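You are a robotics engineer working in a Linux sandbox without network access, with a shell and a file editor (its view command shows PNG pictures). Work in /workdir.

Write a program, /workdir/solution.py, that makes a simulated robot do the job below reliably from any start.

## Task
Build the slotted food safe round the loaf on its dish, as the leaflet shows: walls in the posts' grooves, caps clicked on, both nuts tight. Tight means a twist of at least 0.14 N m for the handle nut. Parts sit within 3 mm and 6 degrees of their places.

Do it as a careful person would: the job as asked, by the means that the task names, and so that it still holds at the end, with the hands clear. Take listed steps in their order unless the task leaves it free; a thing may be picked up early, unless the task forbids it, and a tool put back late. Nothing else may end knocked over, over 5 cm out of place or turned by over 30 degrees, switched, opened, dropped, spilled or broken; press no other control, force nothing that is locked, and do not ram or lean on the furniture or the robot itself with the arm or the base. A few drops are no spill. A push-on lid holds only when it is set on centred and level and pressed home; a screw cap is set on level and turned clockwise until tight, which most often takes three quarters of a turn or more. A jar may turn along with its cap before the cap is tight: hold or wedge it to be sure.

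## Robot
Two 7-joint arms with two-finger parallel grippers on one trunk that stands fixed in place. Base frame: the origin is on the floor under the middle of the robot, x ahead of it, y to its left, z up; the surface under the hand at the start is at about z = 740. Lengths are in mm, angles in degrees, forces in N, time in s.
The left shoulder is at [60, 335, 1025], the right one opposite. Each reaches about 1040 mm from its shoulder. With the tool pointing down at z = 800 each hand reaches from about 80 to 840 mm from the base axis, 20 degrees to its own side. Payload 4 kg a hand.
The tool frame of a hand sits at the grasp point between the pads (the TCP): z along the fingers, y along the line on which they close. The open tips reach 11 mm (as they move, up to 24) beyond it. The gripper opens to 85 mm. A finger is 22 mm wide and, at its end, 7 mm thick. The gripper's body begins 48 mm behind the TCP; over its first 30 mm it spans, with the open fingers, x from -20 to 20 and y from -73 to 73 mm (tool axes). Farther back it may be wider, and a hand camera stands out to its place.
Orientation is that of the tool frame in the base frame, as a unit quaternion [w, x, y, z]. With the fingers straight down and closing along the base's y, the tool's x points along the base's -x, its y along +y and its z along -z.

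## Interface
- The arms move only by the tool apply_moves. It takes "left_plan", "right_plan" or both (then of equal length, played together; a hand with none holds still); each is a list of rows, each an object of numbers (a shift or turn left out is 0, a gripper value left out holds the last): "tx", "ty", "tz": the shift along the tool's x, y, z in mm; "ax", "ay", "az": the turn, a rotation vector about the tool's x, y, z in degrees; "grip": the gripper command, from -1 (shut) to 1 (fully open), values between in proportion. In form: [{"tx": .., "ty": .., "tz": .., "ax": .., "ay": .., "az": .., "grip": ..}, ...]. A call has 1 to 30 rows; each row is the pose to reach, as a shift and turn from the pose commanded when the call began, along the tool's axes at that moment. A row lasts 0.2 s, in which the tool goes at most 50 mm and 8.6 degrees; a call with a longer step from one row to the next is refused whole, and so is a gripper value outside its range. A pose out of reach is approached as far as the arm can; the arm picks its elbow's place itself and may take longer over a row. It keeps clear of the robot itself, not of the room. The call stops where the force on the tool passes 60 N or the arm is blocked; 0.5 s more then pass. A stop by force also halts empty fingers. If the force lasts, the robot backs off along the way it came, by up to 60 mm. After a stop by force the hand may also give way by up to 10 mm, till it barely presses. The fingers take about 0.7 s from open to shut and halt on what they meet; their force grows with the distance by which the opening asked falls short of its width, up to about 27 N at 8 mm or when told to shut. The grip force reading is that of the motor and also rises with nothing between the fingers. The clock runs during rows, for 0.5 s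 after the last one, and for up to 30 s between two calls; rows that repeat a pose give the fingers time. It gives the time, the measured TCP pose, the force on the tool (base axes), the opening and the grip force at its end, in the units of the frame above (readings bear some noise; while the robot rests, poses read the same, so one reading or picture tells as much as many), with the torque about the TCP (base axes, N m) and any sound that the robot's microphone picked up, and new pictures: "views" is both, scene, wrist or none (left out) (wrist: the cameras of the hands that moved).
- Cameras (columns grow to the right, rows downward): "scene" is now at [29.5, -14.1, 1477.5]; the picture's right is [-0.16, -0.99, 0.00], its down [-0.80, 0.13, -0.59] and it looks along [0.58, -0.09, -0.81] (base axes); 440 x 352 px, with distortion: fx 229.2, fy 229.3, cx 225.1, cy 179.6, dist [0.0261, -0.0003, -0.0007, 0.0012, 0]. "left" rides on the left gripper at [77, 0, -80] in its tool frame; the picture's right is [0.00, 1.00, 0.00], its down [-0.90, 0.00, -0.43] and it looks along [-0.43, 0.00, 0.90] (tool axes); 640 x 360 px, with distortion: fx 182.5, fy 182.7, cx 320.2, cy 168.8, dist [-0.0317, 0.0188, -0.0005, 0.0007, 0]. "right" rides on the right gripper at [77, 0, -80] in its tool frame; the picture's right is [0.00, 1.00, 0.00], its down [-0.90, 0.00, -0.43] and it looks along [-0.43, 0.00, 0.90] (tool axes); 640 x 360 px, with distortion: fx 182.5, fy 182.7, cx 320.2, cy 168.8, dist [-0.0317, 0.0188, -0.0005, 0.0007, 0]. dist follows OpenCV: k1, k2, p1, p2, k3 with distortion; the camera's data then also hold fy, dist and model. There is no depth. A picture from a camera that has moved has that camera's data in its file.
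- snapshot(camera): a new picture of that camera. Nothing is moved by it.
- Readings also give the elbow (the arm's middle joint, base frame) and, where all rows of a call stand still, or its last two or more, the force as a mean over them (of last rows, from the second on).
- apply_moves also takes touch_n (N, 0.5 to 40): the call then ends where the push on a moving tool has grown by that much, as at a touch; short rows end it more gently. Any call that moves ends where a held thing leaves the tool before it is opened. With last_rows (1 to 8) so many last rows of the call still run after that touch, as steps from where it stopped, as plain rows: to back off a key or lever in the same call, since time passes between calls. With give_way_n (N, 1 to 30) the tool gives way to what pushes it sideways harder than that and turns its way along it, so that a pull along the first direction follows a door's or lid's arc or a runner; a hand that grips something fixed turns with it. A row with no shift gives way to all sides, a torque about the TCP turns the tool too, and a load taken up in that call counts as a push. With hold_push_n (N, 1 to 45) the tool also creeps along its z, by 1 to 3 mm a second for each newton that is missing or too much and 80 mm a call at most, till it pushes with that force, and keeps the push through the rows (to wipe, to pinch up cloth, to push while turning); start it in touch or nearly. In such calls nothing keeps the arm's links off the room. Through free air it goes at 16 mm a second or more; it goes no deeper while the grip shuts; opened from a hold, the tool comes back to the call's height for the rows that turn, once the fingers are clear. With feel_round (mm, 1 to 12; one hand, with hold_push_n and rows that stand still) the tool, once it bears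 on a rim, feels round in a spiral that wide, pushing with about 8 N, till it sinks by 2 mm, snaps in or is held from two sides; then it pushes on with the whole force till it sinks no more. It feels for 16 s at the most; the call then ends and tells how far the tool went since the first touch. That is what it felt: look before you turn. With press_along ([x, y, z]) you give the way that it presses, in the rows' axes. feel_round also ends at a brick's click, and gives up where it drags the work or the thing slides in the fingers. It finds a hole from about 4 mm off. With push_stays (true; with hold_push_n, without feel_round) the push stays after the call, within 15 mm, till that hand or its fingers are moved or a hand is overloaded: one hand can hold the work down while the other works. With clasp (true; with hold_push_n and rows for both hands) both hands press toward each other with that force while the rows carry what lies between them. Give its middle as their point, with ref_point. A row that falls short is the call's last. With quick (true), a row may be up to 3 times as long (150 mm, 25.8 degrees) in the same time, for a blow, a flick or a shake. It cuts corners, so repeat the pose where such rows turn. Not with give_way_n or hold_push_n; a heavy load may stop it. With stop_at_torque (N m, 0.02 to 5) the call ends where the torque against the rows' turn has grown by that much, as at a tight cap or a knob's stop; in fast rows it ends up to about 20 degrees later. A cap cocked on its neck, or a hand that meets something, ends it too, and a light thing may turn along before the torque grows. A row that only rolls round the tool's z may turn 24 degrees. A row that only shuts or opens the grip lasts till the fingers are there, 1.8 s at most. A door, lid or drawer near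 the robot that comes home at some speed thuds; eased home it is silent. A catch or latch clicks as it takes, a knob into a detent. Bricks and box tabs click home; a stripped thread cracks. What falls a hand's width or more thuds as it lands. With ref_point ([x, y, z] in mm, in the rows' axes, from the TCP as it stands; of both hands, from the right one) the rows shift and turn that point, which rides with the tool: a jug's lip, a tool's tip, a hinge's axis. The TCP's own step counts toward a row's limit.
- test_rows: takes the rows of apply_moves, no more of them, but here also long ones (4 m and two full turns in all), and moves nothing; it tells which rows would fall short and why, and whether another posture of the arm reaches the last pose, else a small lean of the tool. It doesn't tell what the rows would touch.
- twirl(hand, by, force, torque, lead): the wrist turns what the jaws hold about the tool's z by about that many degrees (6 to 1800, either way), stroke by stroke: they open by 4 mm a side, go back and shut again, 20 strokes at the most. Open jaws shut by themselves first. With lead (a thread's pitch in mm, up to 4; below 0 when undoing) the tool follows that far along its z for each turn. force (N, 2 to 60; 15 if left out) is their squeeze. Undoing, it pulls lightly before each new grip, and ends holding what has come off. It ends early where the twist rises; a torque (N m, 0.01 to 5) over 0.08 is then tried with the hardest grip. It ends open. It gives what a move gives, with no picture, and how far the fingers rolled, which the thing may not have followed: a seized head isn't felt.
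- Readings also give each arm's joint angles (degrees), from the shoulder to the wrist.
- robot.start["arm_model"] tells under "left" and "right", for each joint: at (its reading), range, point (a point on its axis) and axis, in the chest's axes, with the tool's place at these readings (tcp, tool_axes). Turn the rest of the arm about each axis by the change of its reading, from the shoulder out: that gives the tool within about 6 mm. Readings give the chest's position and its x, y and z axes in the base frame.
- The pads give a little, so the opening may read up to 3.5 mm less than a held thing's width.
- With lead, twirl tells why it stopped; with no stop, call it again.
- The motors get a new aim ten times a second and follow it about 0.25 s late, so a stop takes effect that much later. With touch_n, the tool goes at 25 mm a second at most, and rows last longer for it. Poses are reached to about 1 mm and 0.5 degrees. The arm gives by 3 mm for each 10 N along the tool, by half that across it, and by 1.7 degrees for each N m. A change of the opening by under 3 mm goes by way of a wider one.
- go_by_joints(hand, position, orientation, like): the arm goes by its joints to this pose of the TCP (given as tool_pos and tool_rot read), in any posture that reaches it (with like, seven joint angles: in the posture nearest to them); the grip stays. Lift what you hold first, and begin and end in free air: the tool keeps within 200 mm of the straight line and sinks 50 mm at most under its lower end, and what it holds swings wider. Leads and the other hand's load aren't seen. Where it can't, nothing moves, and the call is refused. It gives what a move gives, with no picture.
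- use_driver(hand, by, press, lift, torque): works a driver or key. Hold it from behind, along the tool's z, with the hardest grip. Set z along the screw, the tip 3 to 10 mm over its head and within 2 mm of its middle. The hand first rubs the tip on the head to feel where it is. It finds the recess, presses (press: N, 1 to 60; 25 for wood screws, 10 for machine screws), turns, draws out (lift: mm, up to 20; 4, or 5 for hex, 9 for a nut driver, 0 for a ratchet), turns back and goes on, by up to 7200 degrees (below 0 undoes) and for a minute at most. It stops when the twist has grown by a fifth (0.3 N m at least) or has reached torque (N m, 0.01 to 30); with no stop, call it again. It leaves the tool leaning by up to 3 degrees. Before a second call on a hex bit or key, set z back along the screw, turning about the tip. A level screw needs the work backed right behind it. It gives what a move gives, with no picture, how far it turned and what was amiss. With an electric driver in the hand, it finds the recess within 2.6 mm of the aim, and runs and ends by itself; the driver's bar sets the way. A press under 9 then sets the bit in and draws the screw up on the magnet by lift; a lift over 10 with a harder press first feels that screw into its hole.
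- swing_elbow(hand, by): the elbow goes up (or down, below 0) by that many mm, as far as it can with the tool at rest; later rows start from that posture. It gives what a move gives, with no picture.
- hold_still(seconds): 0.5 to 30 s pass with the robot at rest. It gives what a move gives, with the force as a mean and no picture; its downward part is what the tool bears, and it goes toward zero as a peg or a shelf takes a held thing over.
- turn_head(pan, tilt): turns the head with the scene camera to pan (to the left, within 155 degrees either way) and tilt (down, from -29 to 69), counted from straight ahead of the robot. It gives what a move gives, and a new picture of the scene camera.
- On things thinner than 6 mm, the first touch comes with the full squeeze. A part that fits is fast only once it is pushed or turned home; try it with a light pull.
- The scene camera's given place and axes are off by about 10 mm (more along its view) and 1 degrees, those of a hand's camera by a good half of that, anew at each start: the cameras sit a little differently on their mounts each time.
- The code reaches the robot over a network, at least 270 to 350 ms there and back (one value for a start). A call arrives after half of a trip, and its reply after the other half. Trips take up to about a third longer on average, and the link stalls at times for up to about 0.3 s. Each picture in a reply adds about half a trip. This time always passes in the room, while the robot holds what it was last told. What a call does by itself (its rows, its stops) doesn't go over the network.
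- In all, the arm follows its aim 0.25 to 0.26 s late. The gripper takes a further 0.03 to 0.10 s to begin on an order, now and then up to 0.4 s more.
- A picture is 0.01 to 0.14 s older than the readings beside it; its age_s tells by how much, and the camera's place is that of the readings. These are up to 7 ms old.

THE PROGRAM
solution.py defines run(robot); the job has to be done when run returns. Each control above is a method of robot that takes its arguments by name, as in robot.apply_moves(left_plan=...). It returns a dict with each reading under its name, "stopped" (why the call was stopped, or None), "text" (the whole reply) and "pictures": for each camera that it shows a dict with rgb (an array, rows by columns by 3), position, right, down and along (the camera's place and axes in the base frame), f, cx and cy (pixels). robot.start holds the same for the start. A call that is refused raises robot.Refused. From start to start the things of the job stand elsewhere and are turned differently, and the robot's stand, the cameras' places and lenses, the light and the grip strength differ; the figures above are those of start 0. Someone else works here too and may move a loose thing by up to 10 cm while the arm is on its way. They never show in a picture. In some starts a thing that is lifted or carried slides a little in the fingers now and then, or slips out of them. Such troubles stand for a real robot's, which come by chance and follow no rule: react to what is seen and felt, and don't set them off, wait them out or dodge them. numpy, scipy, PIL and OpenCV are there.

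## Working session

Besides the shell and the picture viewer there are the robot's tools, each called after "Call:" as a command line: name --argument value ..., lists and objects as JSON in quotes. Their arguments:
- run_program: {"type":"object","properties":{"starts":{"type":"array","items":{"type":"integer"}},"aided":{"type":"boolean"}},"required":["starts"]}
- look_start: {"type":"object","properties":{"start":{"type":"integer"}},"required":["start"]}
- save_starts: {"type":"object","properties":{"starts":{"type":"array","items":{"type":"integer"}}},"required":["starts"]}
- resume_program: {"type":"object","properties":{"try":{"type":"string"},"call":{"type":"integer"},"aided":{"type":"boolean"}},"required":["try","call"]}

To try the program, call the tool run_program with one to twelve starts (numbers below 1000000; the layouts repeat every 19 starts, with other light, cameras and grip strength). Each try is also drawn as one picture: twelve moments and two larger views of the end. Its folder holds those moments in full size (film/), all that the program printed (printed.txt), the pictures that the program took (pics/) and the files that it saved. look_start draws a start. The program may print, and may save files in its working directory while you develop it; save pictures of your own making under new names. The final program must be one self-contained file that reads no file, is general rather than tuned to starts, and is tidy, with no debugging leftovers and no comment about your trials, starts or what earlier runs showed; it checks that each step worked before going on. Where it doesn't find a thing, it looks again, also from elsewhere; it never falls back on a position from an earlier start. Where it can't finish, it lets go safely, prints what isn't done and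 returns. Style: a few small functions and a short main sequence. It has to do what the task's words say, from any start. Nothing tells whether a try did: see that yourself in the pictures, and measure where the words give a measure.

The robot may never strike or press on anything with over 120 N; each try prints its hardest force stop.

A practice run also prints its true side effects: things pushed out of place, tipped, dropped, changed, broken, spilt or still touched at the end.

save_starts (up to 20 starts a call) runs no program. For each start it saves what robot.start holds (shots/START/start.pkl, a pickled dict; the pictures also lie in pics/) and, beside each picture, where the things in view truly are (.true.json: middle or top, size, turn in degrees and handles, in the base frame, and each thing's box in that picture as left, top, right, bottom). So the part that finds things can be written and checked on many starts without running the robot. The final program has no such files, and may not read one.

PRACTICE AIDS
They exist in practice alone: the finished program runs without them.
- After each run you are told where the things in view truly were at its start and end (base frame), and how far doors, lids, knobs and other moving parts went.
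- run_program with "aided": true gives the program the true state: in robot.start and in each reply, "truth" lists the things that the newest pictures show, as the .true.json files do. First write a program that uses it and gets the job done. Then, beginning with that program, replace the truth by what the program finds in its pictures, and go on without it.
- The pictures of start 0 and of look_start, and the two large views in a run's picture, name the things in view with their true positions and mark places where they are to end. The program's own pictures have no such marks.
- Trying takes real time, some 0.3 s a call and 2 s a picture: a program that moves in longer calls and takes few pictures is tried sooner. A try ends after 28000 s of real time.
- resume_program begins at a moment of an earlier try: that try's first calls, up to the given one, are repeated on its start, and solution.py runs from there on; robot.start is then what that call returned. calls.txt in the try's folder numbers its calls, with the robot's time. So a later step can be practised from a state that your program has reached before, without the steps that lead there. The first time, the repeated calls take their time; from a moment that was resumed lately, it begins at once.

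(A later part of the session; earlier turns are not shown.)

```bash
cd /workdir && cat dev/g_plan.py
```

```text
# ---------------------------------------------------------------- choosing hand and grip

@dataclass(eq=False)
class Grip:
    tool: np.ndarray                # in the part's frame
    width: float
    cost: float

    @property
    def gape(self):
        return min(self.width + (18 if self.width > 40 else 13), 85.2)


def grip_set(point, width, depth, leans, turns=(0,), tilts=(0,), aside=(0,)):
    """Grips on a point, with the tips so much past it: leaning about the closing line, round the part, tilted across it."""
    return [Grip(pose(point, (tilt, 0, 0)) @ pointing_down((0, 0, 0), turn, lean) @ pose((x, 0, depth - tip(width))),
                 width, min(abs(lean), 45) / 50 + abs(tilt) / 30 + abs(x) / 4 + 0.3 * (depth < 3))
            for turn, tilt, lean, x in itertools.product(turns, tilts, leans, aside)]


def either_way(*values):
    return [sign * value for value in values for sign in (-1, 1)]


LEANS = [0, *either_way(10, 20, 30), -45]
GRIPS = {DISH: grip_set((0, 39.5, 11), 4, 5, (0, -10, 10), (0, 180)),
         LOAF: grip_set((0, 0, 26), 52, 9, LEANS),
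         POST: grip_set((0, 0, 70), 20, 15, LEANS, (0, 90, 180, 270)),
         WALL: grip_set((0, 0, 73), 3, 13, LEANS),
         ROOF: grip_set((0, 0, 11), 14, 4.5, (0, -10, 10)),
         CAP: grip_set((0, 0, 9), 17, 5, (0, *either_way(12, 24))),
         HANDLE: grip_set((0, 0, 45), 12, 11, LEANS, tilts=(0, *either_way(15, 30))),
         NUT: grip_set((0, 0, 7), 20.5, 4.5, (0,), aside=(0, -3.5, 3.5)) + grip_set((0, 0, 7), 20.5, 2, either_way(12, 24), aside=(0, -3.5, 3.5))}
ODD_GRIPS = {CAP: grip_set((0, 0, 8.5), 17, 2, either_way(12, 24, 35, 45, 58, 75, 122, 135, 150), aside=(0, -3, 3)),
             NUT: grip_set((0, 0, 7.5), 20.5, 2, either_way(35, 45, 58), aside=(0, -3.5, 3.5)),
             POST: [grip for z in (68, 45) for grip in grip_set((0, 0, z), 20, 2, (30, 45, 60, 90, -60, -90), (0, 90, 180, 270))]}
PASSING_GRIPS = {WALL: [grip for x, depth, lean in ((36, -4.6, 30), (36, -5.8, 30), (52, -4.6, 30), (52, -5.8, 30), (54, -2.5, 10))
                        for grip in grip_set((x, 0, 42), 84, depth, either_way(lean), (0, 180), either_way(90))]
                 + grip_set((58, 0, 22), 3, 10, (-90,)) + grip_set((58, 0, 22), 3, 10, (90,), (180,)),
                 HANDLE: grip_set((58, 0, 3), 6, 4, (0,), (0, 180), either_way(90))}
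MEETING = (430, 0, 990)

# where the parts belong in the base's frame (a nut: on the start of its thread), and from how high above they slide in
PLACES = {DISH: [flat((0, 0, PLATE))],
          LOAF: [flat((0, 0, PLATE + 4))],
          POST: [flat((x, y, PLATE), 180 + 90 * i) for i, (x, y) in enumerate(CORNERS)],
          WALL: [flat((0, 0, 0), 90 * i) @ flat((0, PITCH, PLATE)) for i in range(4)],
          ROOF: [flat((0, 0, ROOF_TOP - 4))],
          CAP: [flat((x, y, ROOF_TOP)) for x, y in CORNERS],
          HANDLE: [flat((0, 0, ROOF_TOP))],
          NUT: [flat((x, 0, ROOF_TOP + 11.7)) for x in (-STUD, STUD)]}
ENTRY = {DISH: 4, LOAF: 13, POST: ROD_TOP - PLATE, WALL: 85, ROOF: 13, CAP: 9, HANDLE: 18, NUT: 6.5}


@dataclass
class Move:
    cost: float
    part: Part
    place: np.ndarray               # where the part is to end, in the base's frame
    arm: Arm = None
    grip: Grip = None
    start: np.ndarray = None
    goal: np.ndarray = None
    final: bool = False             # whether the goal is the place, and not a stop on the way
    onward: 'Move' = None           # the other hand's move, where the goal is in the air


def cheapest(moves):
    return min(moves, key=lambda move: move.cost)


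class Planner:
    """Weighs moves for the things as they stand now."""

    def __init__(self, cell):
        self.cell, self.known = cell, {}

    def crowding(self, T, grip, part):
        """How tight it is for the hand at a pose and on its way up from there; infinite where it does not fit."""
        key = (T.round(2) + 0).tobytes(), grip.gape, part
            cloud = np.concatenate([carry(withdrawn(T, height), hand_points(round(grip.gape))) for height in (0, 12, 25, 45)]
                                   + [carry(T, hand_points(round(grip.width)))])
            sunk = cloud[cloud[:, 2] < BOARD + 0.7]
            distances = np.array(self.cell.near(cloud, 10, [part]) + [self.cell.board.distance(sunk) - 1.5])
            fits = min(distances.min(), cloud[:, 2].min() - TABLE + 0.3) > 1
            spoilt = sum(norm((T - other)[:3, 3]) + norm(turn_of(inv(T) @ other)) < 25 for other in self.cell.spoilt)
            self.known[key] = 2 * (np.maximum(1 - np.sort(distances)[:3] / 10, 0) ** 2).sum() + 3 * spoilt if fits else np.inf

    @staticmethod
    def effort(arm, tools, lift):
        """What it costs the arm to be at these poses and so much above them."""
        strain = np.maximum(arm.strain(tools), arm.strain(raised(tools, lift)))
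        twist = np.abs(arm.twist(tools) - arm.twist(arm.tool))
        return np.where((strain < 1) & (tools[:, 2, 2] < -0.45), 2 * strain ** 2 + twist / 1500 + 0.15 * arm.parked, np.inf)

    def easiest(self, poses, efforts, grip, part, limit):
        """Of these poses of a part, the one at which it is best held, with its cost."""
        best = limit, None
        for i in np.argsort(efforts):
            if efforts[i] >= best[0]:
                break
            cost = efforts[i] + self.crowding(poses[i] @ grip.tool, grip, part)
            best = (cost, poses[i]) if cost < best[0] else best
        return best if best[1] is not None else (np.inf, None)

    def best(self, part, place, grips, starts, goals, lift, arms=None):
        """The cheapest move of a part from any of the starts to any of the goals."""
        starts, goals, best = np.reshape(starts, (-1, 4, 4)), np.reshape(goals, (-1, 4, 4)), Move(np.inf, part, place)
        for grip, arm in itertools.product(sorted(grips, key=lambda grip: grip.cost), arms or self.cell.arms):
            if grip.cost >= best.cost or not len(starts) * len(goals):
                break
            takes, puts = self.effort(arm, starts @ grip.tool, 45), self.effort(arm, goals @ grip.tool, lift)
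            if grip.cost + takes.min() + puts.min() < best.cost:
                take, start = self.easiest(starts, takes, grip, part, best.cost - grip.cost - puts.min())
                put, goal = self.easiest(goals, puts, grip, part, best.cost - grip.cost - take if take < np.inf else 0)
                if goal is not None:
                    best = Move(grip.cost + take + put, part, place, arm, grip, start, goal)
        return best

    def fitting(self, part, place, starts=None, arms=None):
        """A move right into the place. A post has to stand before that, to show its grooves."""
        kind = part.kind
        if starts is None:
            starts = [] if kind is POST and part.fallen else part.at @ kind.twins
        return replace(self.best(part, place, GRIPS[kind], starts, self.cell.base @ place @ kind.twins, ENTRY[kind] + 15, arms), final=True)

    def spots(self, part):
        """Free places on the board that both arms reach well."""
        radius = norm(part.kind.size[:2]) / 2
        points = carry(self.cell.board.at, [(x, y, 10) for x in range(-400, 401, 20) for y in range(-140, 141, 20)])
        free = np.array([min([90, *(np.array(self.cell.near(point[None], 90 + radius, [part])) - radius)]) for point in points])
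        strain = sum(np.min([arm.strain(np.array([pointing_down(point + 40 * UP, yaw) for point in points])) for yaw in (-60, 60)], 0)
                     + np.abs(np.linalg.norm((points - arm.shoulder)[:, :2], axis=1) - 480) / 300 for arm in self.cell.arms)
        chosen = []
        for i in np.argsort(strain - free / 30):
            if free[i] > 15 and len(chosen) < 6 and all(norm(points[i] - other) > 70 for other in chosen):
                chosen.append(points[i])
        return chosen

    def stopover(self, part, place, at):
        """A move from there to a free spot from which the part can go on: upright if it can be, else on its side."""
        kind = part.kind
        spots = [spot for spot in self.spots(part) if self.fitting(part, place, flat(spot) @ kind.twins).cost < 6][:3]
        ways = [([0], range(0, 360, 30)), (either_way(18), range(0, 360, 30)), (either_way(90, 108), either_way(60, 90, 120))]
        for tilts, yaws in ways if kind.tumbles else [ways[0], (either_way(90), either_way(60, 90, 120))] if kind is POST else ways[:1]:
            goals = [kind.resting(flat(spot, yaw) @ pose(turn=(0, tilt, 0)), BOARD) for spot in spots for yaw in yaws for tilt in tilts]
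            move = self.best(part, place, GRIPS[kind] + ODD_GRIPS.get(kind, []), at @ kind.twins, goals, 30)
            if move.arm:
                break
        return move

    def handovers(self, part, place):
        """Moves that pass a fallen part in the air to the other hand, each hand leaning to its own side."""
        kind = part.kind
        spots = [flat(spot, yaw) for spot in self.spots(part) for yaw in range(0, 360, 90)] or self.cell.base @ place @ kind.twins
        for giver, onward in [(arm, self.fitting(part, place, spots, [self.cell.other(arm)])) for arm in self.cell.arms]:
            for grip in PASSING_GRIPS[kind] if onward.arm else []:
                a, b = grip.tool[:3, 2], onward.grip.tool[:3, 2]
                turn = Rotation.align_vectors([-UP, (0, giver.sign, 0)], [a + b, b - a])[0].as_rotvec(degrees=True)
                goals = np.array([kind.centred(flat(MEETING, yaw) @ pose(turn=turn)) for yaw in range(-40, 41, 10)])
                efforts = self.effort(giver, goals @ grip.tool, 0) + self.effort(onward.arm, goals @ onward.grip.tool, 70)
                if efforts.min() < np.inf and cdist(*[carry(g.tool, hand_points(round(g.gape))) for g in (grip, onward.grip)]).min() > 15:
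                    move = self.best(part, place, [grip], part.at @ kind.twins, goals[efforts.argmin()], 0, [giver])
                    yield replace(move, cost=move.cost + efforts.min() + onward.cost, onward=onward)

    def shoves(self, part, place):
        """Moves that slide a part on with the side of the fingers; the more room it gets on the board, the cheaper."""
        skin = carry(part.at, part.kind.skin)
        for bearing, length in itertools.product(range(0, 360, 20), (40, 80)):
            frame = flat((*part.kind.middle(part.at)[:2], skin[:, 2].min()), bearing)
            local, way = carry(inv(frame), skin), frame[:3, 0]
            behind = local[np.abs(local[:, 1]) < 20, 0].min() - 16
            grips = [Grip(inv(part.at) @ frame @ pointing_down((behind, 0, 3 + tip(13)), yaw), 0, 0) for yaw in (0, 180)]
            move = self.best(part, place, grips, part.at, moved(part.at, way * length), 45)
            if move.arm:
                riders = np.r_[skin, carry(part.at @ move.grip.tool, hand_points(13))]
                ground = np.c_[(skin + way * length)[:, :2], np.full(len(skin), BOARD)]
                if min([0] + self.cell.near(np.vstack([riders + way * s for s in range(10, length, 10)]), 5, [part])) > -3:
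                    tight = ((1 - np.array(self.cell.near(ground + 5 * UP, 40, [part])) / 40) ** 2).sum()
                    yield replace(move, cost=move.cost + 2 * tight + self.cell.board.distance(ground.mean(0, keepdims=True), 200) / 10 + length / 200)

    def way(self, part, place):
        """The next move that brings a part toward a place. A small part in a tight spot is at last taken anyhow, as if it stood."""
        kind, move = part.kind, self.fitting(part, place)
        if move.cost < 4.5:
            return move
        detours = list(self.handovers(part, place)) if kind in PASSING_GRIPS and part.fallen else []
        detours += [self.stopover(part, place, part.at)] if kind is not WALL else []
        if kind.tumbles and not move.arm and not detours[0].arm:
            detours.append(self.stopover(part, place, kind.centred(flat(kind.middle(part.at)))))
        move = cheapest([move] + [replace(detour, cost=detour.cost + 3) for detour in detours])
        if move.cost > 14 and (part.fallen or kind.name not in STANDS):
            move = cheapest([move] + [replace(shove, cost=shove.cost + 12) for shove in self.shoves(part, place)])
        return move

    def next_move(self, kind, places):
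        """The move of a part toward a place of the safe that leaves the other parts a way too."""
        table = [[self.fitting(part, place) for part in self.cell.loose(kind)] for place in places]
        moves = [table[i][j] for i, j in zip(*linear_sum_assignment([[min(move.cost, 99) for move in row] for row in table]))]
        return cheapest(moves if cheapest(moves).cost < 4.5 else [self.way(move.part, move.place) for move in moves])
```

```bash
cd /workdir && cat dev/h_steps.py
```

```text
# ---------------------------------------------------------------- taking and putting

def sight(cell, move):
    """Looks at a part from close by and takes note of how it lies. Gives the pictures."""
    part, kind = move.part, move.part.kind
    arm, opening = move.arm or cell.handiest(part.at[:3, 3]), move.grip.gape if move.arm else 40
    hover = raised(move.start @ move.grip.tool, 45) if move.arm else pointing_down((0, 0, 0))
    if not move.arm or part.fallen and not kind.tumbles:
        hover[:3, 3] = *kind.middle(part.at)[:2], part.top + 60
    stops = arm.lookouts(hover, opening)
    first = 1 if kind is WALL and not part.fallen else 2
    stops, shots = stops[:first][::-1] + stops[first:3], []
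    for T in stops:
        shots.append(arm.look_from(T, opening))
        if len(shots) >= min(first, len(stops)):
            spread = np.minimum(4 if part.fallen else kind.loose, (3, 3, 3 if len(shots) > 1 else 0.3, 4, 4, 10))
            found = fit_tumbled(shots, kind, part.at) if kind.tumbles else refit(shots, kind, part.at, spread)
            if found.share > 0.6 or found.share < 0.15:
                break
    if found.share < 0.42:
        cell.lose(part, part.at[:3, 3])
        raise Trouble(f'the {kind.name} is not where it was seen')
    part.at = cell.settled(kind, found.at)
    if kind is POST and not part.fallen:
        part.at = grooved(shots, part.at)
    return shots


def reach_in(arm, goal):
    poses = line(arm.aim, withdrawn(goal, 25), 5)
    arm.follow(poses + line(poses[-1], goal, 5) + [goal], touch_n=6)
    if (arm.tool - goal)[2, 3] > 2.5:
        raise Trouble('the fingers met something')
    return goal


def straddle(arm, goal):
    """Lifts a flat part that is almost as wide as the fingers open: one comes down beside it and pushes it along while the other sinks.
    Gives the goal as it has risen with the part."""
    side, toe = goal[:3, 1], carry(goal, (0, 42.7, tip(85)))

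    def tool(aside, height, tilt):
        return withdrawn(moved(turned(goal, np.cross(UP, side) * tilt, toe), side * aside), height)

    arm.follow(line(arm.aim, tool(4, 8, 5), 5) + line(tool(4, 8, 5), tool(4, -3.5, 5), 1.5), touch_n=3)
    level = (arm.aim - tool(4, 0, 5))[2, 3]
    if level > 2.2:
        raise Trouble('the fingers met something')
    sweep = [tool(aside, level, tilt) for aside, tilt in zip(range(3, -6, -1), (5, 5, 5, 5, 5, 3.5, 2, 1, 0))]
    arm.follow(sweep + [tool(-5, level - 2.5, 0)], touch_n=20)
    arm.jaws(81)
    hold = inv(arm.tool) @ goal
    arm.go(raised(arm.aim, 12), 3)
    return arm.tool @ hold


def grasp(move, goal):
    """Shuts the fingers on the part, which the tool would hold as planned if it were at the goal."""
    arm, part, grip = move.arm, move.part, move.grip
    arm.jaws(max(grip.width - (4 if part.kind is LOAF else 21), 0))
    if abs(arm.opening - grip.width + 0.5) > (10 if part.kind.tumbles and not move.final else 3) or arm.opening < 1:
        raise Trouble(f'the fingers missed the {part.kind.name}')
    arm.held, arm.width, arm.clicked = part, arm.opening, False
    arm.in_hand = moved(inv(grip.tool), (inv(arm.tool) @ goal)[:3, 3] * (1, 0, 1))


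def draw_out(arm, height):
    """Lifts the held part, unless it is wedged and would take something along. Tells whether it did."""
    arm.follow([raised(arm.aim, 5)] * 3)
    free = arm.read('force')[2] > -3.5
    arm.go(raised(arm.aim, height - 5 if free else -5), 14)
    return free


def take(cell, move):
    arm, goal = move.arm, move.start @ move.grip.tool
    cell.spoilt.append(goal)
    arm.travel(withdrawn(goal, 45), move.grip.gape)
    arm.settle()
    grasp(move, (straddle if move.grip.width > 80 else reach_in)(arm, goal))
    if not draw_out(arm, 40):
        raise Trouble(f'the {move.part.kind.name} is wedged')
    cell.spoilt.pop()


def shove(cell, move):
    """Slides a part out of a tight spot. Where it comes to lie has to be seen anew."""
    arm, start, way = move.arm, move.start @ move.grip.tool, (move.goal - move.start)[:3, 3]
    cell.spoilt.append(start)
    arm.travel(raised(start, 45), move.grip.gape)
    arm.settle()
    if lower(arm, start, touch=3) > 2:
        raise Trouble('the fingers met something')
    arm.go(moved(arm.aim, way), 5, touch_n=8)
    arm.go(moved(arm.aim, 3 * UP - 6 * way / norm(way)))
    arm.back_off(45, move.grip.gape)
    cell.lose(move.part, move.part.kind.middle(move.goal))


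def hand_over(move):
    """Passes the held part to the other hand. Gives that hand's move."""
    giver, taker, gape = move.arm, move.onward.arm, move.onward.grip.gape + 12
    giver.travel(move.goal @ inv(giver.in_hand))
    goal = giver.tool @ giver.in_hand @ move.onward.grip.tool
    if not taker.proceed(withdrawn(goal, 100), gape):
        raise Trouble('the hands do not meet')
    taker.settle()
    try:
        grasp(move.onward, reach_in(taker, goal))
        giver.held = None
    finally:
        (giver if taker.held else taker).back_off(100, move.grip.gape if taker.held else gape)
    return move.onward


def lower(arm, goal, entry=0, touch=6):
    """Lowers the hand toward the goal till it touches. Tells how far above the goal that is."""
    height, heights = (arm.aim - goal)[2, 3], []
    while height > -9:
        height -= 2 if height < 9 or abs(height - entry - 2) < 8 else 5
        heights.append(height)
    arm.follow([raised(goal, height) for height in heights], touch_n=touch)
    return (arm.tool - goal)[2, 3]


TAPS = [(0, 0, 0), (0, 1.3, 0), (0, -1.3, 0), (1.2, 0.6, 0.5), (-1.2, -0.6, 0.5), (1.2, -0.6, -0.5), (-1.2, 0.6, -0.5),
        (0, 2.5, 0), (0, -2.5, 0), (2.3, 0, 0), (-2.3, 0, 0)]


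def tap_in(arm, goal, entry):
    """Taps a long part on its way in, a little aside each time, till it enters; pushed, it would swing in the fingers."""
    top, inside = entry + 6, max(entry - (11 if arm.held.kind is WALL else 4), 1.5)
    for x, y, yaw in TAPS:
        aside = goal @ arm.in_hand @ flat((x, y, 0), yaw) @ inv(arm.in_hand)
        over = [raised(T, top - (T - goal)[2, 3]) for T in (arm.aim, aside)]
        arm.follow(over + line(over[1], raised(aside, inside - 2.5), 0.75), touch_n=2.5)
        height = (arm.tool - goal)[2, 3]
        if height < inside:
            return lower(arm, aside)
        top = height + 2.5
    return height


def feel_in(arm, goal, entry):
    """Lowers a small part, and feels round for the way in where it sticks."""
    height = lower(arm, goal, entry)
    if height > entry / 2 + 0.5:
        arm.rows([np.eye(4)] * 3, hold_push_n=10, feel_round=3, press_along=(-arm.aim[2, :3]).tolist())
        height = lower(arm, moved(goal, (*(arm.aim - goal)[:2, 3], 0)))
    return height


def seat(arm, goal, entry):
    """Brings the held part down into its place. Tells how far it stays above it."""
    kind = arm.held.kind
    height = (lower if kind is LOAF else feel_in if kind in (POST, CAP, NUT) else tap_in)(arm, goal, entry)
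    if 2.5 < height < min(entry - 6, entry * 0.8):
        height = lower(arm, moved(goal, (*(arm.aim - goal)[:2, 3], 0)), touch=12)
    return height - 1.5 * (kind is CAP)


def release(arm, at, opening):
    arm.held.at, arm.held = at, None
    arm.back_off(45, opening)


def set_down(move, at):
    """Sets the held part down by touch alone, into its stand if it has one."""
    arm, stand = move.arm, STANDS.get(move.part.kind.name)
    goal, entry = at @ inv(arm.in_hand), stand.size[2] if stand else 10
    arm.travel(raised(goal, entry + 20))
    arm.settle()
    arm.go(raised(goal, entry + 10), 5, touch_n=3)
    height = (seat if stand else lower)(arm, goal, entry)
    release(arm, raised(at, max(height - 1, 0)), move.grip.gape)


def aim(cell, arm, place, height, doubt=False):
    """Looks at the held part and at the safe, and stops so high over the place. Gives the tool's pose for the part to sit there.
    Unless the part is in doubt, it takes a much better fit to believe that it has slid far."""
    arm.settle()
    shot, kind = arm.look(), arm.held.kind
    spread = 2, 0, 3 if kind is WALL else 1.5, 3 if kind is HANDLE else 0, 3, 0
    near, far = fit([shot], kind, arm.held.at, spread, CLOSE, shot.tool), refit([shot], kind, arm.held.at, spread, frame=shot.tool)
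    found = far if far.share > near.share + (0.05 if doubt else 0.25) else near
    if found.share > 0.45:
        arm.in_hand = inv(shot.tool) @ found.at
    elif found.share < 0.2 and found.shown > 10:
        raise Trouble(f'the {kind.name} has slid in the fingers')
    if not cell.track([shot]):
        raise Trouble('the safe is not where it was seen')
    goal = cell.base @ place @ inv(arm.in_hand)
    if arm.follow(line(arm.aim, raised(goal, height + 4), 5) + [raised(goal, height)] * 2, touch_n=3):
        arm.go(raised(arm.aim, 8))
    return goal


def click(arm):
    """Presses a cap on, harder and harder. Tells whether it clicked."""
    for push in (14, 20, 28):
        if not arm.clicked:
            arm.go(raised(arm.aim, -12), 2, touch_n=push - max(arm.read('force')[2], 0) * 0.5)
    return arm.clicked


def inspect(cell, part, shots, sure):
    """Checks that a part sits in its place, with more pictures in case of doubt. sure: it was felt to go home."""
    kind = part.kind
    for last in (False, True):
        cell.track(shots)
        found = fit(shots, kind, part.at, (0.5, 0.5, 2, 0.3, 0.3, 3), CLOSE)
        high = not sure and (found.at - part.at)[2, 3] > (1 if kind is CAP else 2)
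        if kind is LOAF or found.share > (0.25 if sure else 0.4) and not high:
            return
        if not last:
            shots = cell.find_safe()
    if high:
        part.at, part.fitted = found.at, False
    else:
        cell.lose(part, part.at[:3, 3])
    raise Trouble(f'the {kind.name} is not in its place')


def put(cell, move):
    """Fits the held part to the safe and lets go of it."""
    arm, part, kind = move.arm, move.part, move.part.kind
    place, entry = inv(cell.base) @ move.goal, ENTRY[kind]
    arm.travel(raised(move.goal @ inv(arm.in_hand), max(entry, ROD_TOP - place[2, 3]) + 17))
    if kind in (DISH, LOAF):
        aim(cell, arm, place, entry + 17)
    enough = entry - 10 if kind is POST else min(entry / 2, 7)      # once on its rod, a post slides home by itself
    for attempt in range(4):
        height = seat(arm, aim(cell, arm, place, entry + 7, attempt > 0), entry)
        if height < enough or not draw_out(arm, entry + 17 - height):
            break
    else:
        raise Trouble(f'the {kind.name} does not go in')
    sure = click(arm) if kind is CAP else height < 2.5
    part.fitted = True
    release(arm, cell.base @ place, move.grip.gape)
    inspect(cell, part, [arm.look()], sure)


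def vacant(cell, kind):
    return [place for place in PLACES[kind] if not any(gap(part.at, cell.base @ place) < 10 for part in cell.fitted(kind))]


def bring(cell, kind):
    """Fits one more part of this kind, or brings it to where it is better taken."""
    if len(cell.loose(kind) + cell.fitted(kind)) < KIT[kind]:
        cell.seek(kind)
    if not cell.loose(kind):
        raise Trouble(f'a {kind.name} is nowhere to be seen')
    move = Planner(cell).next_move(kind, vacant(cell, kind))
    sight(cell, move)
    move = Planner(cell).way(move.part, move.place)
    if not move.arm:
        raise Trouble(f'no hand gets at the {kind.name}')
    if not move.grip.width:
        return shove(cell, move)
    take(cell, move)
    try:
        move = hand_over(move) if move.onward else move
        put(cell, move) if move.final else set_down(move, move.goal)
    finally:
        if move.arm.held:
            set_down(move, move.start)
    if kind is POST and not move.final:
        cell.lose(move.part, move.goal[:3, 3])


# ---------------------------------------------------------------- setting right and tightening

def centre(cell, loaf):
    """Shifts the loaf till it lies in the middle of both the base and the dish, which has some play on the base."""
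    (place,), (dish,) = PLACES[LOAF], cell.fitted(DISH)
    for last in (False, False, True):
        shots, seen = sight(cell, Planner(cell).fitting(loaf, place)), loaf.at
        cell.track(shots)
        loaf.at, dish.at = seen, fit(shots, DISH, dish.at, (2, 2, 0.3, 0, 0, 1), CLOSE).at
        off, askew = max(gap(seen, cell.base), gap(seen, dish.at)), abs(wrap(yaw_of(inv(cell.base) @ seen), 180))
        move = Planner(cell).fitting(loaf, moved(place, (*(inv(cell.base) @ dish.at)[:2, 3] / 2, 0)))
        if last or not move.arm or off < 1.8 and askew < 3:
            break
        take(cell, move)
        set_down(move, move.goal)
    if off > 3 or askew > 6:
        raise Trouble('the loaf does not lie in the middle')


def best_hold(cell, tools, swing=0):
    """The arm and the pose, of these, at which it works with the least strain."""
    return min(itertools.product(cell.arms, tools),
               key=lambda pair: pair[0].strain(pair[1] @ np.array(rolls(-swing, swing))).max() + 0.3 * pair[0].parked)


def rolls(*angles):
    return [pose(turn=(0, 0, angle)) for angle in angles]


def square(cell, post):
    """Turns a post back that the walls have twisted, by pressing the side of the fingers on one of its outer faces."""
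    faces = [flat((0, 0, 0), turn) @ pointing_down((-25, 0, 70 + tip(6)), 180) for turn in (0, 90)]
    arm, tool = best_hold(cell, [post.at @ face for face in faces])
    face = inv(post.at) @ tool
    for last in (False, False, True):
        shot = arm.look_from(raised(post.at @ face, 38), 6)
        cell.track([shot])
        found = fit([shot], POST, post.at, (0.7, 0.7, 0.3, 0, 0, 6), CLOSE)
        askew = abs(wrap(yaw_of(found.at) - yaw_of(post.at)))
        if askew < (4.5 if last else 2.5):
            return
        if last:
            raise Trouble(f'a post stays twisted by {askew:.0f} degrees')
        tool = moved(post.at, (*(found.at - post.at)[:2, 3], 0)) @ face
        arm.settle()
        if not arm.go(tool, 5, touch_n=5):
            arm.follow([tool @ pose((x, 0, 0)) for x in (1.5, 3, 4, 5, 5.7, 5.7)], touch_n=4)
        arm.follow([tool] + line(tool, raised(tool, 38), 15))


SWING, LOBE, TIGHT = 42, 45, 0.21


def roll_of(arm, hold):
    return turn_of(inv(hold) @ arm.aim)[2]


def strokes(arm, hold, count, rows):
    """So many times: goes back with open fingers, and turns the nut on with a light grip in so many rows. Tells whether it resisted."""
    now = roll_of(arm, hold)
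    angles = np.concatenate([np.r_[np.linspace(start, -SWING, 5), np.linspace(-SWING, SWING, rows + 1)] for start in [now] + [SWING] * (count - 1)])
    return arm.rows(rolls(*angles - now), ([30] * 5 + [17] * (rows + 1)) * count, stop_at_torque=0.1)


def wrench(arm, hold):
    """Turns the nut on in small steps with the hardest grip, pressing the safe onto the board. Tells whether it got tight."""
    if roll_of(arm, hold) > 0:
        arm.rows(rolls(0, -LOBE / 2, -LOBE), 30)
    arm.jaws(0)
    arm.rows([pose((0, 0, 4))])
    proofs = 0
    for _ in range(int((SWING - roll_of(arm, hold)) / 4)):
        if proofs < 2:
            arm.rows(rolls(2, 4))
            proofs += arm.read('wrist_torque')[2] >= TIGHT
    arm.follow([arm.aim, raised(arm.aim, (hold - arm.aim)[2, 3])], 30)
    return proofs >= 2


def tighten(cell, nut):
    """Turns a nut down stroke by stroke till it is tight."""
    holds = [cell.base @ pointing_down((*(inv(cell.base) @ nut.at)[:2, 3], ROOF_TOP + 8.5 + tip(20)), yaw) for yaw in (0, 180)]
    arm, hold = best_hold(cell, holds, SWING)
    place = inv(cell.base) @ hold
    inspect(cell, nut, [arm.look_from(raised(hold, 45), 30)], True)
    hold = cell.base @ place
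    arm.settle()
    if arm.follow(line(arm.aim, hold, 5) + [hold], touch_n=6):
        raise Trouble('the fingers met something at the nut')
    tight = any(strokes(arm, hold, *pace) and wrench(arm, hold) for pace in [(3, 4)] * 7 + [(2, 8)] * 12)
    arm.back_off(45, 30)
    nut.at = raised(nut.at, BOARD + ROOF_TOP + 6 - nut.at[2, 3])
    inspect(cell, nut, [arm.look()], False)
    if not tight:
        raise Trouble('a nut does not get tight')


# ---------------------------------------------------------------- the job

def let_go(cell):
    """Empties the hands and lifts them clear."""
    for arm in cell.arms:
        if arm.held:
            lower(arm, raised(arm.aim, BOARD - arm.aim[2, 3]))
            release(arm, arm.tool @ arm.in_hand, arm.opening + 13)
        elif not arm.parked:
            arm.back_off(50, np.clip(arm.opening + 6, 20, 85))


FINISH = {LOAF: centre, POST: square, NUT: tighten}
FINISHED_AFTER = {LOAF: [LOAF], WALL: [POST, LOAF], NUT: [NUT]}


def build(cell, kind):
    """Fits all parts of a kind and does the work that follows. After trouble it makes sure of the safe and goes on."""
    troubles = []
    for _ in range(3 * KIT[kind] + 12):
        unfinished = [part for what in FINISHED_AFTER.get(kind, []) for part in cell.fitted(what) if not part.finished]
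        try:
            if vacant(cell, kind):
                bring(cell, kind)
            elif unfinished:
                FINISH[unfinished[0].kind](cell, unfinished[0])
                unfinished[0].finished = True
            else:
                return
        except Trouble as trouble:
            print(f'Trouble: {trouble}')
            troubles.append(str(trouble))
            let_go(cell)
            if troubles.count(str(trouble)) > 3:
                raise
            cell.find_safe()
            for loaf in cell.fitted(LOAF):
                loaf.finished = False
    raise Trouble(f'too many attempts at the {kind.name}')


def run(robot):
    cell, todo = Cell(robot), list(PLACES)
    try:
        cell.survey()
        while todo:
            build(cell, todo[0])
            todo.pop(0)
        print('The safe is built, and both nuts are tight.')
    except Trouble as trouble:
        print(f'Not done: {", ".join(kind.name for kind in todo)} ({trouble})')
    for arm in cell.arms:
        arm.park()
```

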